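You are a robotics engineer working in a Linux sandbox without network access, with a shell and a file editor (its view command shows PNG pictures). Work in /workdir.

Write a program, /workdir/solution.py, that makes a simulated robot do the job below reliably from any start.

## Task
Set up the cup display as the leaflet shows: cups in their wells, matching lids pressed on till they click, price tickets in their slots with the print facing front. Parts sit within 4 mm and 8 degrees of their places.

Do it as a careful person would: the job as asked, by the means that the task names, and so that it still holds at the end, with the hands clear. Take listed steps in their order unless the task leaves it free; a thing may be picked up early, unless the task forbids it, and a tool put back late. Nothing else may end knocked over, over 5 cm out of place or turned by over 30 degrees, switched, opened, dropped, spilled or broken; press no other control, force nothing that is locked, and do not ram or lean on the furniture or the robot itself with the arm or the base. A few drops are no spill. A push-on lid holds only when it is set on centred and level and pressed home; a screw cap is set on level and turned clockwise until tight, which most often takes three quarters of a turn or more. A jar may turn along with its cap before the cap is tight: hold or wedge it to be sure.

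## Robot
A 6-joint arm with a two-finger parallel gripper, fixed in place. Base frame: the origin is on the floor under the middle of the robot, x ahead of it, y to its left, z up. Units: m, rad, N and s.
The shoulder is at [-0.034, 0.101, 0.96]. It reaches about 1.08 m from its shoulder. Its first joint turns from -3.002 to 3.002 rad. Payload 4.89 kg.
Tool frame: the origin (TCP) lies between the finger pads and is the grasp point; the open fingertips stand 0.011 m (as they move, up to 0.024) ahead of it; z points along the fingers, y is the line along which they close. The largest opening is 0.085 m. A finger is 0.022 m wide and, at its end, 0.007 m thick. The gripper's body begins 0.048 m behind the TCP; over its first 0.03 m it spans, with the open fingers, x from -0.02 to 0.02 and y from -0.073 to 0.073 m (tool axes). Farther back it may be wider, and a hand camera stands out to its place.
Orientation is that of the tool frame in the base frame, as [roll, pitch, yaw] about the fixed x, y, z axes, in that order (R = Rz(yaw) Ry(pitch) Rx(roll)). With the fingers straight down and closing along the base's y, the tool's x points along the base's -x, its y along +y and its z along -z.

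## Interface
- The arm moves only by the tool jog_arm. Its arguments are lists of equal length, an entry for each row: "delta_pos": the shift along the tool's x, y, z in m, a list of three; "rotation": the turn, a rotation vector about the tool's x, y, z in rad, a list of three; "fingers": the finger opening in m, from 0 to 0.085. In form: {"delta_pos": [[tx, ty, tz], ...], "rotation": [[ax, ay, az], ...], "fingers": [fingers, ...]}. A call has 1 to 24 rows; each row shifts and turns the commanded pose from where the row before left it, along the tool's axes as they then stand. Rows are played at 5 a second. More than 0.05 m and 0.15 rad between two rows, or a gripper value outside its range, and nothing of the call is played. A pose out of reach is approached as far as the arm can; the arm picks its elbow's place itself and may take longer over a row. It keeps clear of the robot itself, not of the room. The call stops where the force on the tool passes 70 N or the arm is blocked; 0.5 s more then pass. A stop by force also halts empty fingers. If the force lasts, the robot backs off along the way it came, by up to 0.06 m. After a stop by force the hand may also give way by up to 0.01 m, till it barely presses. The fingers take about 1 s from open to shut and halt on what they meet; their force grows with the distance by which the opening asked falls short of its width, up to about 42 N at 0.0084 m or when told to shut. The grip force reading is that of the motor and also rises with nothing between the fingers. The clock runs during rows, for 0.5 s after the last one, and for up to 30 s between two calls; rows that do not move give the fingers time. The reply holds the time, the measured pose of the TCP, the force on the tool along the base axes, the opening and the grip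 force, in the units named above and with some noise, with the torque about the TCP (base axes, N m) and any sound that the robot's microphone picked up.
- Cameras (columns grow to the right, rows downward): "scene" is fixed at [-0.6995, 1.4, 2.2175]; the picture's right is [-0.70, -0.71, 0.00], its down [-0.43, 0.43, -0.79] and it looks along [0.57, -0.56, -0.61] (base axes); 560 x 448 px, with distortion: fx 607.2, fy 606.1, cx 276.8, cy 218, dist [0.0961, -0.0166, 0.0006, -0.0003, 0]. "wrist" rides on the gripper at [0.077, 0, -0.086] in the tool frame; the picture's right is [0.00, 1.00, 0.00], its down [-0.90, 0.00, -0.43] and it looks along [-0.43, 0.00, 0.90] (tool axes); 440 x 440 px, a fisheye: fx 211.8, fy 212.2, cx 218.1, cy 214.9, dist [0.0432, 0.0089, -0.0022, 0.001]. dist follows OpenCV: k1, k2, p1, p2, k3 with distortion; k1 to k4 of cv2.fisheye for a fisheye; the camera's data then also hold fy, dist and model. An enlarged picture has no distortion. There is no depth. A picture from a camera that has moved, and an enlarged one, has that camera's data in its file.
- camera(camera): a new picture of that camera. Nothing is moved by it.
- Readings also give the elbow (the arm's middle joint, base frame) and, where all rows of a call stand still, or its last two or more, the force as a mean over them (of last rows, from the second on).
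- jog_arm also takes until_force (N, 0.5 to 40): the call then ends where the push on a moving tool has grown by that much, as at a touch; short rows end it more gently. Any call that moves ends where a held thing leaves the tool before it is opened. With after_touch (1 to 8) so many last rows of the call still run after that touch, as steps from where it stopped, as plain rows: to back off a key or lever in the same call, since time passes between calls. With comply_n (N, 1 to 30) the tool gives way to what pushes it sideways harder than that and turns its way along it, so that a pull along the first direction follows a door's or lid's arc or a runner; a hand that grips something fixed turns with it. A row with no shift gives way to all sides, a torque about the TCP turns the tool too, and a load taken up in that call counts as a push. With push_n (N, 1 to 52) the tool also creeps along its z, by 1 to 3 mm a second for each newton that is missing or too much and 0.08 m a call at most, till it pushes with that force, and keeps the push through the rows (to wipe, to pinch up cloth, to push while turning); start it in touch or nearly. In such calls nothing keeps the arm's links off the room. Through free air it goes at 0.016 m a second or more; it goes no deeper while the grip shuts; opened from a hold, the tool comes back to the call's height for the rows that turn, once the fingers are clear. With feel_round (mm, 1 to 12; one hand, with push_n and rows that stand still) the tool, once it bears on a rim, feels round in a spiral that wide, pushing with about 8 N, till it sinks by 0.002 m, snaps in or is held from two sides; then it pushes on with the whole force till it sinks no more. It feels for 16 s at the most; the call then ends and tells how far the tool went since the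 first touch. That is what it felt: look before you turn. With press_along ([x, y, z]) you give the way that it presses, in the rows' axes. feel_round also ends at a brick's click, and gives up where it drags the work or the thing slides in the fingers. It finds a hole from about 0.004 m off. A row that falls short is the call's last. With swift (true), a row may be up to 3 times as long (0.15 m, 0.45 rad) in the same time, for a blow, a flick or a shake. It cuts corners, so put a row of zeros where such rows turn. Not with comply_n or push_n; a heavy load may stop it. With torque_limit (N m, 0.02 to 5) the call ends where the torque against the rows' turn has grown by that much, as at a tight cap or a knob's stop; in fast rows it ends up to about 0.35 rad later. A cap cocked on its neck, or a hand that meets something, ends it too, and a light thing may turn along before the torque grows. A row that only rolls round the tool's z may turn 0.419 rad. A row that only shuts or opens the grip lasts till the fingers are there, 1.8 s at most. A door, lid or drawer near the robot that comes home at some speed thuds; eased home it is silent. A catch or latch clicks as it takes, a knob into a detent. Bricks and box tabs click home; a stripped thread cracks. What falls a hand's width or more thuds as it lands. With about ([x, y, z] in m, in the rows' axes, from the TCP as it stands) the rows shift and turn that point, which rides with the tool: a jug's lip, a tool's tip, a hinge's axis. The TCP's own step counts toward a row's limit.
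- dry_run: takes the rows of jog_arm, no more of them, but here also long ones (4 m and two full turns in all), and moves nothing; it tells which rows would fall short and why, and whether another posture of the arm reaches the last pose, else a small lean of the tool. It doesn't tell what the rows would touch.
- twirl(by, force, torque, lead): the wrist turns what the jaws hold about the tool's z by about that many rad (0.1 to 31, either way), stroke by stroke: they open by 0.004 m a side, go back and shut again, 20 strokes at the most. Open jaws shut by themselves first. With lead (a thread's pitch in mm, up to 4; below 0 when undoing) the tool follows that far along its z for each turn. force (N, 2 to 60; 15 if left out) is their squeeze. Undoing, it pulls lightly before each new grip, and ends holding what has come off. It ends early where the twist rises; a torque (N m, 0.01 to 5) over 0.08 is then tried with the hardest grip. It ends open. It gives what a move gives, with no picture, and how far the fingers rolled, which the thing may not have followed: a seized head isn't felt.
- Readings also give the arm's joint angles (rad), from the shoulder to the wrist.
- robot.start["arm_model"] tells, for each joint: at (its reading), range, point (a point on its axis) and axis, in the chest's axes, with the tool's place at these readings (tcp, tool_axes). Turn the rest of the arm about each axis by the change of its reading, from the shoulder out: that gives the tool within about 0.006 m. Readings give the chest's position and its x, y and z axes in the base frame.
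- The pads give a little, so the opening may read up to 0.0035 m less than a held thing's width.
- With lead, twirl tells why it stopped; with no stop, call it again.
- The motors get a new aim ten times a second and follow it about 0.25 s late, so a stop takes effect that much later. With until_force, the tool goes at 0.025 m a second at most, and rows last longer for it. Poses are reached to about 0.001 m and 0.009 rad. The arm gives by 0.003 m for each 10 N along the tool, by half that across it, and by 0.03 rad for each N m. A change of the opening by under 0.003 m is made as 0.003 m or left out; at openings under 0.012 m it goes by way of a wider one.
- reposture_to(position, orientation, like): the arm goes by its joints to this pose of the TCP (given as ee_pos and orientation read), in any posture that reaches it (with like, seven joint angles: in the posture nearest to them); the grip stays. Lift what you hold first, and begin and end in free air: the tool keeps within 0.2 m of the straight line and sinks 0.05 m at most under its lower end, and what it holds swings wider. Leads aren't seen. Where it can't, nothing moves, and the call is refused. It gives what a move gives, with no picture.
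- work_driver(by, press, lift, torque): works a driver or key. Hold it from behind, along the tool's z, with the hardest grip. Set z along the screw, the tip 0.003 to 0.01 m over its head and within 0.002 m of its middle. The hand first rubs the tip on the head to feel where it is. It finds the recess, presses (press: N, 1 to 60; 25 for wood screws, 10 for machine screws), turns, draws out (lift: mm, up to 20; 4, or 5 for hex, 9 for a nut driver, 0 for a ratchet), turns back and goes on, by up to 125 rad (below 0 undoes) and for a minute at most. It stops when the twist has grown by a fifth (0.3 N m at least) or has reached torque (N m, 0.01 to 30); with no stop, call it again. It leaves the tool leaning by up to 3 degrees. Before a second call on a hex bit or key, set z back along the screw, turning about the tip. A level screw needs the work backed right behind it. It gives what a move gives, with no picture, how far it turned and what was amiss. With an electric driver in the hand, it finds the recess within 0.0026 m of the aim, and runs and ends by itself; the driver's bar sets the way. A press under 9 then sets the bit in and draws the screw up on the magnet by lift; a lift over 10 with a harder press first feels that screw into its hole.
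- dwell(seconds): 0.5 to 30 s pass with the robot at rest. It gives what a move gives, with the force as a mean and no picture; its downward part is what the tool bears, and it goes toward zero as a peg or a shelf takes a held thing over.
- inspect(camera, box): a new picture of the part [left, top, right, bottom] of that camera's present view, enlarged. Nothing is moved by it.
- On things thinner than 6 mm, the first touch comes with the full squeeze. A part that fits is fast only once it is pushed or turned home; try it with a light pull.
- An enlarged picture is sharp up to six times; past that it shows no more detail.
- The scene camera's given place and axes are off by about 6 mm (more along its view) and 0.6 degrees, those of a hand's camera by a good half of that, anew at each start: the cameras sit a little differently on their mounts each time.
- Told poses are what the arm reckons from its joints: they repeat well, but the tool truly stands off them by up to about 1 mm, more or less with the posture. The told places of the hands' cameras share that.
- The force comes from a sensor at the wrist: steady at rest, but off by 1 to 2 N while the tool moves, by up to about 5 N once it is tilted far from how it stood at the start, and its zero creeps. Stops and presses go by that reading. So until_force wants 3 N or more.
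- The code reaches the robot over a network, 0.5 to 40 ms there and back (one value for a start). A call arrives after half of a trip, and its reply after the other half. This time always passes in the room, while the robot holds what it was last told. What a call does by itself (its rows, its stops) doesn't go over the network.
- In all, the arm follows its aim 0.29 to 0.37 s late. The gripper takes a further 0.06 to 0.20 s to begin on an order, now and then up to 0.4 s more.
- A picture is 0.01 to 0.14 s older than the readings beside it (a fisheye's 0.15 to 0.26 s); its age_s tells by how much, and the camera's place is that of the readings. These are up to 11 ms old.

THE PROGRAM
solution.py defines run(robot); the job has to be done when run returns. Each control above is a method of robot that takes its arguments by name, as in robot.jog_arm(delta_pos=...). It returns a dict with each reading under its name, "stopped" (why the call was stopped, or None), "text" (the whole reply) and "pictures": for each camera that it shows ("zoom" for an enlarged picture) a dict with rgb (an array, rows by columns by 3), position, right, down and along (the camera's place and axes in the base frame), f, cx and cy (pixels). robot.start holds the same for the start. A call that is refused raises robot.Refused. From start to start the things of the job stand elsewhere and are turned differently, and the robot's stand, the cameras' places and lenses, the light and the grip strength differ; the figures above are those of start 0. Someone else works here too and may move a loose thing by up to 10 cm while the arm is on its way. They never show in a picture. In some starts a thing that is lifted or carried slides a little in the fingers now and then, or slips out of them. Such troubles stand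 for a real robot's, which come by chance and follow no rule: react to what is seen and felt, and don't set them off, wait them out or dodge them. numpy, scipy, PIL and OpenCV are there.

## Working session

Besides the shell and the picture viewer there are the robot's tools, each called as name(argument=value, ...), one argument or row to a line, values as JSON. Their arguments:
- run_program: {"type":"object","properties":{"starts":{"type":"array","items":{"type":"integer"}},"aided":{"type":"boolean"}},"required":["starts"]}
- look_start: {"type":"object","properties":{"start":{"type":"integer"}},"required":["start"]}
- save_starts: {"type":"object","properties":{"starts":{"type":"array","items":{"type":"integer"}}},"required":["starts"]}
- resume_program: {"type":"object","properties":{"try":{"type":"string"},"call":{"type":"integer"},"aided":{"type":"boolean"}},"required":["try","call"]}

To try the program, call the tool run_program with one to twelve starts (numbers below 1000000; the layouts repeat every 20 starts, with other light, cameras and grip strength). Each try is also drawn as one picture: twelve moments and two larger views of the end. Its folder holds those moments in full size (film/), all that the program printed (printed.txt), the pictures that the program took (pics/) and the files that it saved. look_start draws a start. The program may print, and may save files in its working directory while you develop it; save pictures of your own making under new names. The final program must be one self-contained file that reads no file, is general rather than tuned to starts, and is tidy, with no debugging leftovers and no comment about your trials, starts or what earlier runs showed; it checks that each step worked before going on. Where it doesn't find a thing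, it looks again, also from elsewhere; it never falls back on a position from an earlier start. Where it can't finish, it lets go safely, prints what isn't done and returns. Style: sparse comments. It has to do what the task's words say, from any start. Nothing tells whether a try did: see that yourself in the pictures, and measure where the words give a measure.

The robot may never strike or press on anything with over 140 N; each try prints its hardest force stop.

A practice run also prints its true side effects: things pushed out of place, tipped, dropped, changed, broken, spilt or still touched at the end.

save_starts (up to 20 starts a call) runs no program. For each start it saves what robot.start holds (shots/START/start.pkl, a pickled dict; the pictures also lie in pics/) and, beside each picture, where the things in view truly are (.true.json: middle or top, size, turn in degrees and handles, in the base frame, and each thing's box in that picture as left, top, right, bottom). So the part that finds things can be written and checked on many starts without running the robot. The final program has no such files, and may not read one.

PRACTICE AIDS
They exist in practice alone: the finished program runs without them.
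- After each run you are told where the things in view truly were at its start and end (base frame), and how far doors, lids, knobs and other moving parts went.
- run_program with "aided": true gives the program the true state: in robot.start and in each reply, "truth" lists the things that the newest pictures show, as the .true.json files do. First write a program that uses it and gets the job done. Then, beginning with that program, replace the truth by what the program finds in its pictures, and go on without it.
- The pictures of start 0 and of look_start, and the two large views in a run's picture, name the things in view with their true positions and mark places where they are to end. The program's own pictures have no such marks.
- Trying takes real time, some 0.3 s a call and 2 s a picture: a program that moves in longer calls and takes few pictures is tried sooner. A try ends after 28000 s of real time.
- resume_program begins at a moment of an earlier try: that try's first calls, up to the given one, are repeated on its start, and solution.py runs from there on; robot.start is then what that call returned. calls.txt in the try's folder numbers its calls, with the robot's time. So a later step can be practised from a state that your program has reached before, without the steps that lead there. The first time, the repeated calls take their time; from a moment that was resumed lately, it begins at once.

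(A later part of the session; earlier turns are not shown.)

run_program(
  starts=[73,74,75,76,77,78,79,80,81,82,83,84],
)

```text
start 73: the program ran to its end; ended at 475 s after 493 calls; force stops 0; side effects: none; picture: runs/028_start73/film.png
truly, at the start (base frame, m): yellow cup middle [0.755, 0.49, 0.749], turned -90.0 degrees; red cup middle [0.67, 0.407, 0.752], turned -90.0 degrees; green cup middle [0.84, 0.407, 0.754], turned -90.0 degrees; orange cup middle [0.67, 0.49, 0.757], turned -90.0 degrees; blue cup middle [0.84, 0.49, 0.76], turned -90.0 degrees; purple cup middle [0.755, 0.407, 0.762], turned -90.0 degrees; yellow price ticket middle [0.667, 0.165, 0.752], turned -90.0 degrees; red price ticket middle [0.667, 0.034, 0.752], turned -90.0 degrees; green price ticket middle [0.667, 0.295, 0.752], turned -90.0 degrees; orange price ticket middle [0.667, -0.031, 0.752], turned -90.0 degrees; blue price ticket middle [0.667, 0.099, 0.752], turned -90.0 degrees; purple price ticket middle [0.667, 0.23, 0.752], turned -90.0 degrees; yellow lid middle [0.665, -0.228, 0.737], turned -90.0 degrees; red lid middle [0.839, -0.228, 0.737], turned -90.0 degrees; green lid middle [0.752, -0.143, 0.737], turned -90.0 degrees; orange lid middle [0.839, -0.143, 0.737], turned -90.0 degrees
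truly, at the end (base frame, m): yellow cup middle [0.82, 0.301, 0.771], turned -90.0 degrees; red cup middle [0.822, 0.233, 0.774], turned -90.0 degrees; green cup middle [0.822, 0.166, 0.776], turned -91.0 degrees; orange cup middle [0.822, 0.098, 0.779], turned -89.0 degrees; blue cup middle [0.822, 0.029, 0.782], turned -79.0 degrees; purple cup middle [0.822, -0.038, 0.784], turned -90.0 degrees; yellow price ticket middle [0.752, 0.301, 0.755], turned -90.0 degrees; red price ticket middle [0.751, 0.234, 0.755], turned -90.0 degrees; green price ticket middle [0.751, 0.166, 0.755], turned -90.0 degrees; orange price ticket middle [0.751, 0.098, 0.755], turned -90.0 degrees; blue price ticket middle [0.751, 0.03, 0.755], turned -90.0 degrees; purple price ticket middle [0.751, -0.037, 0.755], turned -90.0 degrees; yellow lid middle [0.82, 0.301, 0.787], turned -90.0 degrees; red lid middle [0.822, 0.233, 0.792], turned -60.0 degrees; green lid middle [0.822, 0.166, 0.797], turned -90.0 degrees; orange lid middle [0.822, 0.098, 0.803], turned -130.0 degrees
The display is set up.

start 74: the program ran to its end; ended at 495 s after 499 calls; force stops 0; side effects: none; picture: runs/028_start74/film.png
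truly, at the start (base frame, m): yellow cup middle [0.655, 0.44, 0.749], turned -90.0 degrees; red cup middle [0.57, 0.357, 0.752], turned -90.0 degrees; green cup middle [0.74, 0.357, 0.754], turned -90.0 degrees; orange cup middle [0.57, 0.44, 0.757], turned -90.0 degrees; blue cup middle [0.745, 0.459, 0.76], turned -104.0 degrees; purple cup middle [0.655, 0.357, 0.762], turned -90.0 degrees; yellow price ticket middle [0.567, 0.115, 0.752], turned -90.0 degrees; red price ticket middle [0.567, -0.016, 0.752], turned -90.0 degrees; green price ticket middle [0.567, 0.245, 0.752], turned -90.0 degrees; orange price ticket middle [0.567, -0.081, 0.752], turned -90.0 degrees; blue price ticket middle [0.567, 0.049, 0.752], turned -90.0 degrees; purple price ticket middle [0.567, 0.18, 0.752], turned -90.0 degrees; yellow lid middle [0.569, -0.293, 0.737], turned -168.0 degrees; red lid middle [0.739, -0.278, 0.737], turned -90.0 degrees; green lid middle [0.652, -0.193, 0.737], turned -90.0 degrees; orange lid middle [0.739, -0.193, 0.737], turned -90.0 degrees
truly, at the end (base frame, m): yellow cup middle [0.721, 0.251, 0.771], turned -90.0 degrees; red cup middle [0.721, 0.183, 0.774], turned -90.0 degrees; green cup middle [0.72, 0.116, 0.776], turned -89.0 degrees; orange cup middle [0.721, 0.048, 0.779], turned -90.0 degrees; blue cup middle [0.72, -0.02, 0.782], turned -105.0 degrees; purple cup middle [0.722, -0.088, 0.784], turned -90.0 degrees; yellow price ticket middle [0.652, 0.252, 0.755], turned -90.0 degrees; red price ticket middle [0.651, 0.185, 0.755], turned -90.0 degrees; green price ticket middle [0.651, 0.116, 0.755], turned -90.0 degrees; orange price ticket middle [0.651, 0.048, 0.755], turned -90.0 degrees; blue price ticket middle [0.651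, -0.02, 0.755], turned -90.0 degrees; purple price ticket middle [0.651, -0.088, 0.755], turned -90.0 degrees; yellow lid middle [0.721, 0.251, 0.787], turned -168.0 degrees; red lid middle [0.721, 0.183, 0.792], turned -70.0 degrees; green lid middle [0.72, 0.116, 0.797], turned -91.0 degrees; orange lid middle [0.721, 0.048, 0.803], turned -130.0 degrees
The display is set up.

start 75: the program ran to its end; ended at 506 s after 501 calls; force stops 0; side effects: none; picture: runs/028_start75/film.png
truly, at the start (base frame, m): yellow cup middle [0.74, 0.347, 0.749], turned 1.0 degrees; red cup middle [0.67, 0.257, 0.752], turned -90.0 degrees; green cup middle [0.84, 0.257, 0.754], turned -90.0 degrees; orange cup middle [0.67, 0.34, 0.757], turned -90.0 degrees; blue cup middle [0.84, 0.34, 0.76], turned -90.0 degrees; purple cup middle [0.755, 0.257, 0.762], turned -90.0 degrees; yellow price ticket middle [0.667, 0.015, 0.752], turned -90.0 degrees; red price ticket middle [0.667, -0.116, 0.752], turned -90.0 degrees; green price ticket middle [0.667, 0.145, 0.752], turned -90.0 degrees; orange price ticket middle [0.667, -0.181, 0.752], turned -90.0 degrees; blue price ticket middle [0.667, -0.051, 0.752], turned -90.0 degrees; purple price ticket middle [0.667, 0.08, 0.752], turned -90.0 degrees; yellow lid middle [0.681, -0.374, 0.737], turned 92.0 degrees; red lid middle [0.839, -0.378, 0.737], turned -90.0 degrees; green lid middle [0.752, -0.293, 0.737], turned -90.0 degrees; orange lid middle [0.839, -0.293, 0.737], turned -90.0 degrees
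truly, at the end (base frame, m): yellow cup middle [0.821, 0.152, 0.771], turned 1.0 degrees; red cup middle [0.821, 0.083, 0.774], turned -90.0 degrees; green cup middle [0.821, 0.016, 0.776], turned -90.0 degrees; orange cup middle [0.821, -0.051, 0.779], turned -89.0 degrees; blue cup middle [0.82, -0.12, 0.782], turned -89.0 degrees; purple cup middle [0.822, -0.188, 0.784], turned -91.0 degrees; yellow price ticket middle [0.751, 0.151, 0.755], turned -90.0 degrees; red price ticket middle [0.751, 0.084, 0.755], turned -90.0 degrees; green price ticket middle [0.751, 0.016, 0.755], turned -90.0 degrees; orange price ticket middle [0.751, -0.052, 0.755], turned -90.0 degrees; blue price ticket middle [0.751, -0.12, 0.755], turned -90.0 degrees; purple price ticket middle [0.751, -0.187, 0.755], turned -90.0 degrees; yellow lid middle [0.821, 0.152, 0.787], turned 102.0 degrees; red lid middle [0.821, 0.083, 0.792], turned -70.0 degrees; green lid middle [0.821, 0.016, 0.797], turned -90.0 degrees; orange lid middle [0.821, -0.051, 0.803], turned -130.0 degrees
The display is set up.

start 76: the program ran to its end; ended at 514 s after 500 calls; force stops 0; side effects: none; picture: runs/028_start76/film.png
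truly, at the start (base frame, m): yellow cup middle [0.705, 0.44, 0.749], turned -90.0 degrees; red cup middle [0.62, 0.357, 0.752], turned -90.0 degrees; green cup middle [0.79, 0.357, 0.754], turned -90.0 degrees; orange cup middle [0.62, 0.44, 0.757], turned -90.0 degrees; blue cup middle [0.782, 0.46, 0.76], turned -69.0 degrees; purple cup middle [0.705, 0.357, 0.762], turned -90.0 degrees; yellow price ticket middle [0.617, 0.115, 0.752], turned -90.0 degrees; red price ticket middle [0.617, -0.016, 0.752], turned -90.0 degrees; green price ticket middle [0.617, 0.245, 0.752], turned -90.0 degrees; orange price ticket middle [0.617, -0.081, 0.752], turned -90.0 degrees; blue price ticket middle [0.617, 0.049, 0.752], turned -90.0 degrees; purple price ticket middle [0.617, 0.18, 0.752], turned -90.0 degrees; yellow lid middle [0.637, -0.285, 0.737], turned 86.0 degrees; red lid middle [0.789, -0.278, 0.737], turned -90.0 degrees; green lid middle [0.715, -0.189, 0.737], turned -99.0 degrees; orange lid middle [0.789, -0.193, 0.737], turned -90.0 degrees
truly, at the end (base frame, m): yellow cup middle [0.771, 0.253, 0.771], turned -89.0 degrees; red cup middle [0.77, 0.184, 0.774], turned -90.0 degrees; green cup middle [0.77, 0.115, 0.776], turned -90.0 degrees; orange cup middle [0.77, 0.049, 0.779], turned -90.0 degrees; blue cup middle [0.77, -0.019, 0.782], turned -71.0 degrees; purple cup middle [0.772, -0.087, 0.784], turned -91.0 degrees; yellow price ticket middle [0.701, 0.252, 0.755], turned -90.0 degrees; red price ticket middle [0.701, 0.184, 0.755], turned -90.0 degrees; green price ticket middle [0.701, 0.117, 0.755], turned -90.0 degrees; orange price ticket middle [0.701, 0.048, 0.755], turned -90.0 degrees; blue price ticket middle [0.701,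 -0.019, 0.755], turned -90.0 degrees; purple price ticket middle [0.701, -0.087, 0.755], turned -90.0 degrees; yellow lid middle [0.771, 0.253, 0.787], turned 86.0 degrees; red lid middle [0.77, 0.184, 0.792], turned -70.0 degrees; green lid middle [0.77, 0.115, 0.797], turned -99.0 degrees; orange lid middle [0.77, 0.049, 0.803], turned -130.0 degrees
The display is set up.

start 77: the program ran to its end; ended at 501 s after 500 calls; force stops 0; side effects: none; picture: runs/028_start77/film.png
truly, at the start (base frame, m): yellow cup middle [0.76, 0.426, 0.749], turned -90.0 degrees; red cup middle [0.67, 0.357, 0.752], turned -90.0 degrees; green cup middle [0.84, 0.357, 0.754], turned -90.0 degrees; orange cup middle [0.67, 0.44, 0.757], turned -90.0 degrees; blue cup middle [0.84, 0.44, 0.76], turned -90.0 degrees; purple cup middle [0.755, 0.357, 0.762], turned -90.0 degrees; yellow price ticket middle [0.667, 0.115, 0.752], turned -90.0 degrees; red price ticket middle [0.667, -0.016, 0.752], turned -90.0 degrees; green price ticket middle [0.667, 0.245, 0.752], turned -90.0 degrees; orange price ticket middle [0.667, -0.081, 0.752], turned -90.0 degrees; blue price ticket middle [0.667, 0.049, 0.752], turned -90.0 degrees; purple price ticket middle [0.667, 0.18, 0.752], turned -90.0 degrees; yellow lid middle [0.665, -0.278, 0.737], turned -90.0 degrees; red lid middle [0.839, -0.278, 0.737], turned -90.0 degrees; green lid middle [0.752, -0.193, 0.737], turned -90.0 degrees; orange lid middle [0.839, -0.193, 0.737], turned -90.0 degrees
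truly, at the end (base frame, m): yellow cup middle [0.821, 0.252, 0.771], turned -90.0 degrees; red cup middle [0.821, 0.183, 0.774], turned -87.0 degrees; green cup middle [0.821, 0.116, 0.776], turned -91.0 degrees; orange cup middle [0.82, 0.048, 0.779], turned -89.0 degrees; blue cup middle [0.82, -0.02, 0.782], turned -91.0 degrees; purple cup middle [0.822, -0.087, 0.784], turned -91.0 degrees; yellow price ticket middle [0.751, 0.252, 0.755], turned -90.0 degrees; red price ticket middle [0.751, 0.184, 0.755], turned -90.0 degrees; green price ticket middle [0.751, 0.116, 0.755], turned -90.0 degrees; orange price ticket middle [0.751, 0.048, 0.755], turned -90.0 degrees; blue price ticket middle [0.751, -0.02, 0.755], turned -90.0 degrees; purple price ticket middle [0.751, -0.088, 0.755], turned -90.0 degrees; yellow lid middle [0.821, 0.252, 0.787], turned -90.0 degrees; red lid middle [0.821, 0.183, 0.792], turned -58.0 degrees; green lid middle [0.821, 0.116, 0.797], turned -90.0 degrees; orange lid middle [0.82, 0.048, 0.803], turned -129.0 degrees
The display is set up.

start 78: the program ran to its end; ended at 502 s after 525 calls; force stops 0; side effects: none; picture: runs/028_start78/film.png
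truly, at the start (base frame, m): yellow cup middle [0.555, 0.44, 0.749], turned -90.0 degrees; red cup middle [0.471, 0.342, 0.752], turned 103.0 degrees; green cup middle [0.64, 0.357, 0.754], turned -90.0 degrees; orange cup middle [0.47, 0.44, 0.757], turned -90.0 degrees; blue cup middle [0.64, 0.44, 0.76], turned -90.0 degrees; purple cup middle [0.555, 0.357, 0.762], turned -90.0 degrees; yellow price ticket middle [0.467, 0.115, 0.752], turned -90.0 degrees; red price ticket middle [0.467, -0.016, 0.752], turned -90.0 degrees; green price ticket middle [0.467, 0.245, 0.752], turned -90.0 degrees; orange price ticket middle [0.467, -0.081, 0.752], turned -90.0 degrees; blue price ticket middle [0.467, 0.049, 0.752], turned -90.0 degrees; purple price ticket middle [0.467, 0.18, 0.752], turned -90.0 degrees; yellow lid middle [0.465, -0.278, 0.737], turned -90.0 degrees; red lid middle [0.639, -0.278, 0.737], turned -90.0 degrees; green lid middle [0.552, -0.193, 0.737], turned -90.0 degrees; orange lid middle [0.639, -0.193, 0.737], turned -90.0 degrees
truly, at the end (base frame, m): yellow cup middle [0.62, 0.252, 0.771], turned -89.0 degrees; red cup middle [0.62, 0.183, 0.774], turned 103.0 degrees; green cup middle [0.621, 0.115, 0.776], turned -90.0 degrees; orange cup middle [0.62, 0.048, 0.779], turned -88.0 degrees; blue cup middle [0.621, -0.02, 0.782], turned -90.0 degrees; purple cup middle [0.622, -0.088, 0.784], turned -90.0 degrees; yellow price ticket middle [0.551, 0.252, 0.755], turned -90.0 degrees; red price ticket middle [0.551, 0.184, 0.755], turned -90.0 degrees; green price ticket middle [0.551, 0.116, 0.755], turned -90.0 degrees; orange price ticket middle [0.552, 0.048, 0.755], turned -90.0 degrees; blue price ticket middle [0.551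, -0.02, 0.755], turned -90.0 degrees; purple price ticket middle [0.551, -0.088, 0.755], turned -90.0 degrees; yellow lid middle [0.62, 0.252, 0.787], turned -90.0 degrees; red lid middle [0.62, 0.183, 0.792], turned -71.0 degrees; green lid middle [0.621, 0.115, 0.797], turned -90.0 degrees; orange lid middle [0.62, 0.048, 0.803], turned -128.0 degrees
The display is set up.

start 79: the program ran to its end; ended at 554 s after 572 calls; force stops 0; side effects: none; picture: runs/028_start79/film.png
truly, at the start (base frame, m): yellow cup middle [0.74, 0.432, 0.749], turned 8.0 degrees; red cup middle [0.687, 0.33, 0.752], turned -138.0 degrees; green cup middle [0.83, 0.342, 0.754], turned 105.0 degrees; orange cup middle [0.67, 0.44, 0.757], turned -90.0 degrees; blue cup middle [0.834, 0.421, 0.76], turned 8.0 degrees; purple cup middle [0.755, 0.357, 0.762], turned -90.0 degrees; yellow price ticket middle [0.667, 0.115, 0.752], turned -90.0 degrees; red price ticket middle [0.667, -0.016, 0.752], turned -90.0 degrees; green price ticket middle [0.667, 0.245, 0.752], turned -90.0 degrees; orange price ticket middle [0.667, -0.081, 0.752], turned -90.0 degrees; blue price ticket middle [0.667, 0.049, 0.752], turned -90.0 degrees; purple price ticket middle [0.667, 0.18, 0.752], turned -90.0 degrees; yellow lid middle [0.665, -0.278, 0.737], turned -90.0 degrees; red lid middle [0.839, -0.278, 0.737], turned -90.0 degrees; green lid middle [0.752, -0.193, 0.737], turned -90.0 degrees; orange lid middle [0.839, -0.193, 0.737], turned -90.0 degrees
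truly, at the end (base frame, m): yellow cup middle [0.82, 0.252, 0.771], turned 8.0 degrees; red cup middle [0.82, 0.183, 0.774], turned -138.0 degrees; green cup middle [0.821, 0.116, 0.776], turned 105.0 degrees; orange cup middle [0.82, 0.049, 0.779], turned -89.0 degrees; blue cup middle [0.82, -0.02, 0.782], turned 7.0 degrees; purple cup middle [0.822, -0.089, 0.784], turned -94.0 degrees; yellow price ticket middle [0.751, 0.252, 0.755], turned -90.0 degrees; red price ticket middle [0.751, 0.184, 0.755], turned -90.0 degrees; green price ticket middle [0.751, 0.116, 0.755], turned -90.0 degrees; orange price ticket middle [0.751, 0.048, 0.755], turned -90.0 degrees; blue price ticket middle [0.751, -0.019, 0.755], turned -90.0 degrees; purple price ticket middle [0.751, -0.087, 0.755], turned -90.0 degrees; yellow lid middle [0.82, 0.252, 0.787], turned -78.0 degrees; red lid middle [0.82, 0.183, 0.792], turned -79.0 degrees; green lid middle [0.821, 0.116, 0.797], turned -90.0 degrees; orange lid middle [0.82, 0.049, 0.803], turned -141.0 degrees
blue lid: the way was cut short: stopped in row 9: the held thing left the tool; the commanded pose is now the
yellow lid: the way was cut short: stopped in row 4: the held thing left the tool; the commanded pose is now t
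The display is set up.

start 80: the program ran to its end; ended at 520 s after 521 calls; force stops 0; side effects: none; picture: runs/028_start80/film.png
truly, at the start (base frame, m): yellow cup middle [0.555, 0.49, 0.749], turned -90.0 degrees; red cup middle [0.47, 0.407, 0.752], turned -90.0 degrees; green cup middle [0.626, 0.389, 0.754], turned 16.0 degrees; orange cup middle [0.468, 0.481, 0.757], turned -63.0 degrees; blue cup middle [0.64, 0.49, 0.76], turned -90.0 degrees; purple cup middle [0.555, 0.407, 0.762], turned -90.0 degrees; yellow price ticket middle [0.467, 0.165, 0.752], turned -90.0 degrees; red price ticket middle [0.467, 0.034, 0.752], turned -90.0 degrees; green price ticket middle [0.467, 0.295, 0.752], turned -90.0 degrees; orange price ticket middle [0.467, -0.031, 0.752], turned -90.0 degrees; blue price ticket middle [0.467, 0.099, 0.752], turned -90.0 degrees; purple price ticket middle [0.467, 0.23, 0.752], turned -90.0 degrees; yellow lid middle [0.465, -0.228, 0.737], turned -90.0 degrees; red lid middle [0.639, -0.228, 0.737], turned -90.0 degrees; green lid middle [0.552, -0.143, 0.737], turned -90.0 degrees; orange lid middle [0.639, -0.143, 0.737], turned -90.0 degrees
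truly, at the end (base frame, m): yellow cup middle [0.62, 0.302, 0.771], turned -86.0 degrees; red cup middle [0.62, 0.234, 0.774], turned -90.0 degrees; green cup middle [0.62, 0.166, 0.776], turned 15.0 degrees; orange cup middle [0.621, 0.099, 0.779], turned -63.0 degrees; blue cup middle [0.621, 0.031, 0.782], turned -88.0 degrees; purple cup middle [0.622, -0.037, 0.784], turned -79.0 degrees; yellow price ticket middle [0.551, 0.302, 0.755], turned -90.0 degrees; red price ticket middle [0.551, 0.234, 0.755], turned -90.0 degrees; green price ticket middle [0.551, 0.167, 0.755], turned -90.0 degrees; orange price ticket middle [0.551, 0.098, 0.755], turned -90.0 degrees; blue price ticket middle [0.551, 0.03, 0.755], turned -90.0 degrees; purple price ticket middle [0.551, -0.037, 0.755], turned -90.0 degrees; yellow lid middle [0.62, 0.302, 0.787], turned -90.0 degrees; red lid middle [0.62, 0.234, 0.792], turned -70.0 degrees; green lid middle [0.62, 0.166, 0.797], turned -90.0 degrees; orange lid middle [0.621, 0.099, 0.803], turned -130.0 degrees
The display is set up.

start 81: the program ran to its end; ended at 524 s after 538 calls; force stops 0; side effects: none; picture: runs/028_start81/film.png
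truly, at the start (base frame, m): yellow cup middle [0.636, 0.472, 0.749], turned 77.0 degrees; red cup middle [0.57, 0.407, 0.752], turned -90.0 degrees; green cup middle [0.74, 0.407, 0.754], turned -90.0 degrees; orange cup middle [0.57, 0.49, 0.757], turned -90.0 degrees; blue cup middle [0.74, 0.49, 0.76], turned -90.0 degrees; purple cup middle [0.655, 0.407, 0.762], turned -90.0 degrees; yellow price ticket middle [0.567, 0.165, 0.752], turned -90.0 degrees; red price ticket middle [0.567, 0.034, 0.752], turned -90.0 degrees; green price ticket middle [0.567, 0.295, 0.752], turned -90.0 degrees; orange price ticket middle [0.567, -0.031, 0.752], turned -90.0 degrees; blue price ticket middle [0.567, 0.099, 0.752], turned -90.0 degrees; purple price ticket middle [0.567, 0.23, 0.752], turned -90.0 degrees; yellow lid middle [0.565, -0.228, 0.737], turned -90.0 degrees; red lid middle [0.739, -0.228, 0.737], turned -90.0 degrees; green lid middle [0.652, -0.143, 0.737], turned -90.0 degrees; orange lid middle [0.739, -0.143, 0.737], turned -90.0 degrees
truly, at the end (base frame, m): yellow cup middle [0.72, 0.302, 0.771], turned 76.0 degrees; red cup middle [0.721, 0.234, 0.774], turned -90.0 degrees; green cup middle [0.721, 0.165, 0.776], turned -89.0 degrees; orange cup middle [0.721, 0.097, 0.779], turned -93.0 degrees; blue cup middle [0.721, 0.03, 0.782], turned -90.0 degrees; purple cup middle [0.722, -0.038, 0.784], turned -90.0 degrees; yellow price ticket middle [0.651, 0.301, 0.755], turned -90.0 degrees; red price ticket middle [0.651, 0.233, 0.755], turned -90.0 degrees; green price ticket middle [0.651, 0.166, 0.755], turned -90.0 degrees; orange price ticket middle [0.651, 0.098, 0.755], turned -90.0 degrees; blue price ticket middle [0.651, 0.031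, 0.755], turned -90.0 degrees; purple price ticket middle [0.651, -0.037, 0.755], turned -90.0 degrees; yellow lid middle [0.72, 0.302, 0.787], turned -91.0 degrees; red lid middle [0.721, 0.234, 0.792], turned -70.0 degrees; green lid middle [0.721, 0.165, 0.797], turned -90.0 degrees; orange lid middle [0.721, 0.097, 0.803], turned -131.0 degrees
The display is set up.

start 82: the program ran to its end; ended at 3 s after 4 calls; force stops 0; side effects: none; picture: runs/028_start82/film.png
truly, at the start (base frame, m): yellow cup middle [0.705, 0.54, 0.749], turned -90.0 degrees; red cup middle [0.606, 0.475, 0.752], turned -46.0 degrees; green cup middle [0.79, 0.457, 0.754], turned -90.0 degrees; orange cup middle [0.62, 0.54, 0.757], turned -90.0 degrees; blue cup middle [0.79, 0.54, 0.76], turned -90.0 degrees; purple cup middle [0.705, 0.457, 0.762], turned -90.0 degrees; yellow price ticket middle [0.617, 0.215, 0.752], turned -90.0 degrees; red price ticket middle [0.617, 0.084, 0.752], turned -90.0 degrees; green price ticket middle [0.617, 0.345, 0.752], turned -90.0 degrees; orange price ticket middle [0.617, 0.019, 0.752], turned -90.0 degrees; blue price ticket middle [0.617, 0.149, 0.752], turned -90.0 degrees; purple price ticket middle [0.617, 0.28, 0.752], turned -90.0 degrees; yellow lid middle [0.615, -0.178, 0.737], turned -90.0 degrees; red lid middle [0.789, -0.178, 0.737], turned -90.0 degrees; green lid middle [0.702, -0.093, 0.737], turned -90.0 degrees; orange lid middle [0.789, -0.093, 0.737], turned -90.0 degrees
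truly, at the end (base frame, m): yellow cup middle [0.705, 0.54, 0.749], turned -90.0 degrees; red cup middle [0.606, 0.475, 0.752], turned -46.0 degrees; green cup middle [0.79, 0.457, 0.754], turned -90.0 degrees; orange cup middle [0.62, 0.54, 0.757], turned -90.0 degrees; blue cup middle [0.79, 0.54, 0.76], turned -90.0 degrees; purple cup middle [0.705, 0.457, 0.762], turned -90.0 degrees; yellow price ticket middle [0.617, 0.215, 0.752], turned -90.0 degrees; red price ticket middle [0.617, 0.084, 0.752], turned -90.0 degrees; green price ticket middle [0.617, 0.345, 0.752], turned -90.0 degrees; orange price ticket middle [0.617, 0.019, 0.752], turned -90.0 degrees; blue price ticket middle [0.617, 0.149, 0.752], turned -90.0 degrees; purple price ticket middle [0.617, 0.28, 0.752], turned -90.0 degrees; yellow lid middle [0.615, -0.178, 0.737], turned -90.0 degrees; red lid middle [0.789, -0.178, 0.737], turned -90.0 degrees; green lid middle [0.702, -0.093, 0.737], turned -90.0 degrees; orange lid middle [0.789, -0.093, 0.737], turned -90.0 degrees
Stopped: there is no place to look from
Stopped: the way is out of the arm's reach
Not done: yellow cup, red cup, green cup, orange cup, blue cup, purple cup, yellow lid, red lid, green lid, or

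start 83: the program ran to its end; ended at 557 s after 582 calls; force stops 0; side effects: none; picture: runs/028_start83/film.png
truly, at the start (base frame, m): yellow cup middle [0.705, 0.34, 0.749], turned -90.0 degrees; red cup middle [0.62, 0.257, 0.752], turned -90.0 degrees; green cup middle [0.782, 0.272, 0.754], turned -169.0 degrees; orange cup middle [0.62, 0.34, 0.757], turned -90.0 degrees; blue cup middle [0.79, 0.34, 0.76], turned -90.0 degrees; purple cup middle [0.705, 0.257, 0.762], turned -90.0 degrees; yellow price ticket middle [0.617, 0.015, 0.752], turned -90.0 degrees; red price ticket middle [0.617, -0.116, 0.752], turned -90.0 degrees; green price ticket middle [0.617, 0.145, 0.752], turned -90.0 degrees; orange price ticket middle [0.617, -0.181, 0.752], turned -90.0 degrees; blue price ticket middle [0.617, -0.051, 0.752], turned -90.0 degrees; purple price ticket middle [0.617, 0.08, 0.752], turned -90.0 degrees; yellow lid middle [0.615, -0.378, 0.737], turned -90.0 degrees; red lid middle [0.795, -0.364, 0.737], turned -81.0 degrees; green lid middle [0.702, -0.293, 0.737], turned -90.0 degrees; orange lid middle [0.789, -0.293, 0.737], turned -90.0 degrees
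truly, at the end (base frame, m): yellow cup middle [0.772, 0.153, 0.771], turned -90.0 degrees; red cup middle [0.771, 0.084, 0.774], turned -90.0 degrees; green cup middle [0.771, 0.016, 0.776], turned -169.0 degrees; orange cup middle [0.771, -0.051, 0.779], turned -89.0 degrees; blue cup middle [0.772, -0.12, 0.782], turned -90.0 degrees; purple cup middle [0.772, -0.187, 0.784], turned -90.0 degrees; yellow price ticket middle [0.701, 0.151, 0.755], turned -90.0 degrees; red price ticket middle [0.701, 0.083, 0.755], turned -90.0 degrees; green price ticket middle [0.701, 0.016, 0.755], turned -90.0 degrees; orange price ticket middle [0.701, -0.052, 0.755], turned -90.0 degrees; blue price ticket middle [0.701, -0.119, 0.755], turned -90.0 degrees; purple price ticket middle [0.701, -0.187, 0.755], turned -90.0 degrees; yellow lid middle [0.772, 0.153, 0.787], turned -90.0 degrees; red lid middle [0.771, 0.084, 0.792], turned -31.0 degrees; green lid middle [0.771, 0.016, 0.797], turned -90.0 degrees; orange lid middle [0.771, -0.051, 0.803], turned -130.0 degrees
red ticket: the way was cut short: stopped in row 4: the held thing left the tool; the commanded pose is now t
The display is set up.

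start 84: the program ran to its end; ended at 518 s after 515 calls; force stops 0; side effects: none; picture: runs/028_start84/film.png
truly, at the start (base frame, m): yellow cup middle [0.605, 0.44, 0.749], turned -90.0 degrees; red cup middle [0.502, 0.344, 0.752], turned 43.0 degrees; green cup middle [0.69, 0.357, 0.754], turned -90.0 degrees; orange cup middle [0.52, 0.44, 0.757], turned -90.0 degrees; blue cup middle [0.69, 0.44, 0.76], turned -90.0 degrees; purple cup middle [0.605, 0.357, 0.762], turned -90.0 degrees; yellow price ticket middle [0.517, 0.115, 0.752], turned -90.0 degrees; red price ticket middle [0.517, -0.016, 0.752], turned -90.0 degrees; green price ticket middle [0.517, 0.245, 0.752], turned -90.0 degrees; orange price ticket middle [0.517, -0.081, 0.752], turned -90.0 degrees; blue price ticket middle [0.517, 0.049, 0.752], turned -90.0 degrees; purple price ticket middle [0.517, 0.18, 0.752], turned -90.0 degrees; yellow lid middle [0.515, -0.278, 0.737], turned -90.0 degrees; red lid middle [0.689, -0.278, 0.737], turned -90.0 degrees; green lid middle [0.602, -0.193, 0.737], turned -90.0 degrees; orange lid middle [0.689, -0.193, 0.737], turned -90.0 degrees
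truly, at the end (base frame, m): yellow cup middle [0.672, 0.252, 0.771], turned -90.0 degrees; red cup middle [0.67, 0.184, 0.774], turned 44.0 degrees; green cup middle [0.672, 0.115, 0.776], turned -90.0 degrees; orange cup middle [0.672, 0.048, 0.779], turned -89.0 degrees; blue cup middle [0.671, -0.02, 0.782], turned -89.0 degrees; purple cup middle [0.672, -0.087, 0.784], turned -90.0 degrees; yellow price ticket middle [0.601, 0.252, 0.755], turned -90.0 degrees; red price ticket middle [0.601, 0.184, 0.755], turned -90.0 degrees; green price ticket middle [0.601, 0.116, 0.755], turned -90.0 degrees; orange price ticket middle [0.601, 0.048, 0.755], turned -90.0 degrees; blue price ticket middle [0.601, -0.02, 0.755], turned -90.0 degrees; purple price ticket middle [0.601, -0.088, 0.755], turned -90.0 degrees; yellow lid middle [0.672, 0.252, 0.787], turned -90.0 degrees; red lid middle [0.67, 0.184, 0.792], turned -59.0 degrees; green lid middle [0.672, 0.115, 0.797], turned -90.0 degrees; orange lid middle [0.672, 0.048, 0.803], turned -129.0 degrees
The display is set up.
```

```bash
cd /workdir; cat runs/028_start82/log.txt | cut -c1-250; ls runs/028_start82/pics; sed -n '/^def find_white_oblong/,/^def /p' src/b_vision.py; cp runs/028_start82/pics/*3_wrist.png tmp/v.png 2>/dev/null || cp $(ls runs/028_start82/pics/*wrist.png | tail -1) tmp/v.png
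```

```text
>> Stopped: there is no place to look from
  [2 2s] in_the_open DETOUR [ 600.08   50.18 1072.  ] [  0.4 165.5   0.1]
  [2 2s] in_the_open DETOUR [ 1112.74 -1054.9    869.46] [  0. 180.   0.]
   ! dry 2 would fall short: row 16, 17, 18, 19, 20, 21, 22, 23 (row 16: joint 3 at its end (1 is at the shoulder); short by 0.035 m and 0.017 rad; no clear posture reaches the last pose from here)
>> Stopped: the way is out of the arm's reach
>> Not done: yellow cup, red cup, green cup, orange cup, blue cup, purple cup, yellow lid, red lid, green lid, orange lid, blue lid, purple lid, yellow ticket, red ticket, green ticket, orange ticket, blue ticket, purple ticket
cpu 0.7 s
000_scene.json
000_scene.png
000_wrist.json
000_wrist.png
003_wrist.json
003_wrist.png
def find_white_oblong(view, board, wells):
    """Finds the stand as a white oblong in a wide picture; gives its pose, or None."""
    cell = 0.002
    grid = np.stack(np.meshgrid(np.arange(0.1, 1.25, cell), np.arange(-0.85, 0.85, cell), [board + 0.026],
                                indexing="ij"), -1)[:, :, 0]
    pixels = view.project(grid)
    _, saturation, value = cv2.split(cv2.cvtColor(view.sample(view.rgb, pixels) / 255, cv2.COLOR_RGB2HSV))
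    best, best_support = None, 0.4
    for limit in (0.17, 0.10, 0.24):
        white = ((saturation < limit) & (value > 0.35) & view.inside(pixels)).astype(np.uint8)
        white = cv2.morphologyEx(white, cv2.MORPH_OPEN, np.ones((3, 3), np.uint8))
        for contour in cv2.findContours(white, cv2.RETR_LIST, cv2.CHAIN_APPROX_SIMPLE)[0]:
            box = grid[0, 0, :2] + cv2.boxPoints(cv2.minAreaRect(contour))[:, ::-1] * cell
            short, long = sorted((box[1] - box[0], box[2] - box[1]), key=np.linalg.norm)
            if not (0.36 < np.linalg.norm(long) < 0.52 and 0.09 < np.linalg.norm(short) < 0.18):
                continue
            for back in (unit(short), -unit(short)):
                guess = upright([*(box.mean(0) - back * (FRONT + BACK) / 2), board], np.arctan2(back[1], back[0]))
                pose, _, support = fit_stand([view], guess, np.zeros(6), (6, 4, 2, 2), False, wells, [view.hand_mask])
                if support > best_support:
                    best, best_support = pose, support
        if best_support > 0.7:
            break
    return best
```

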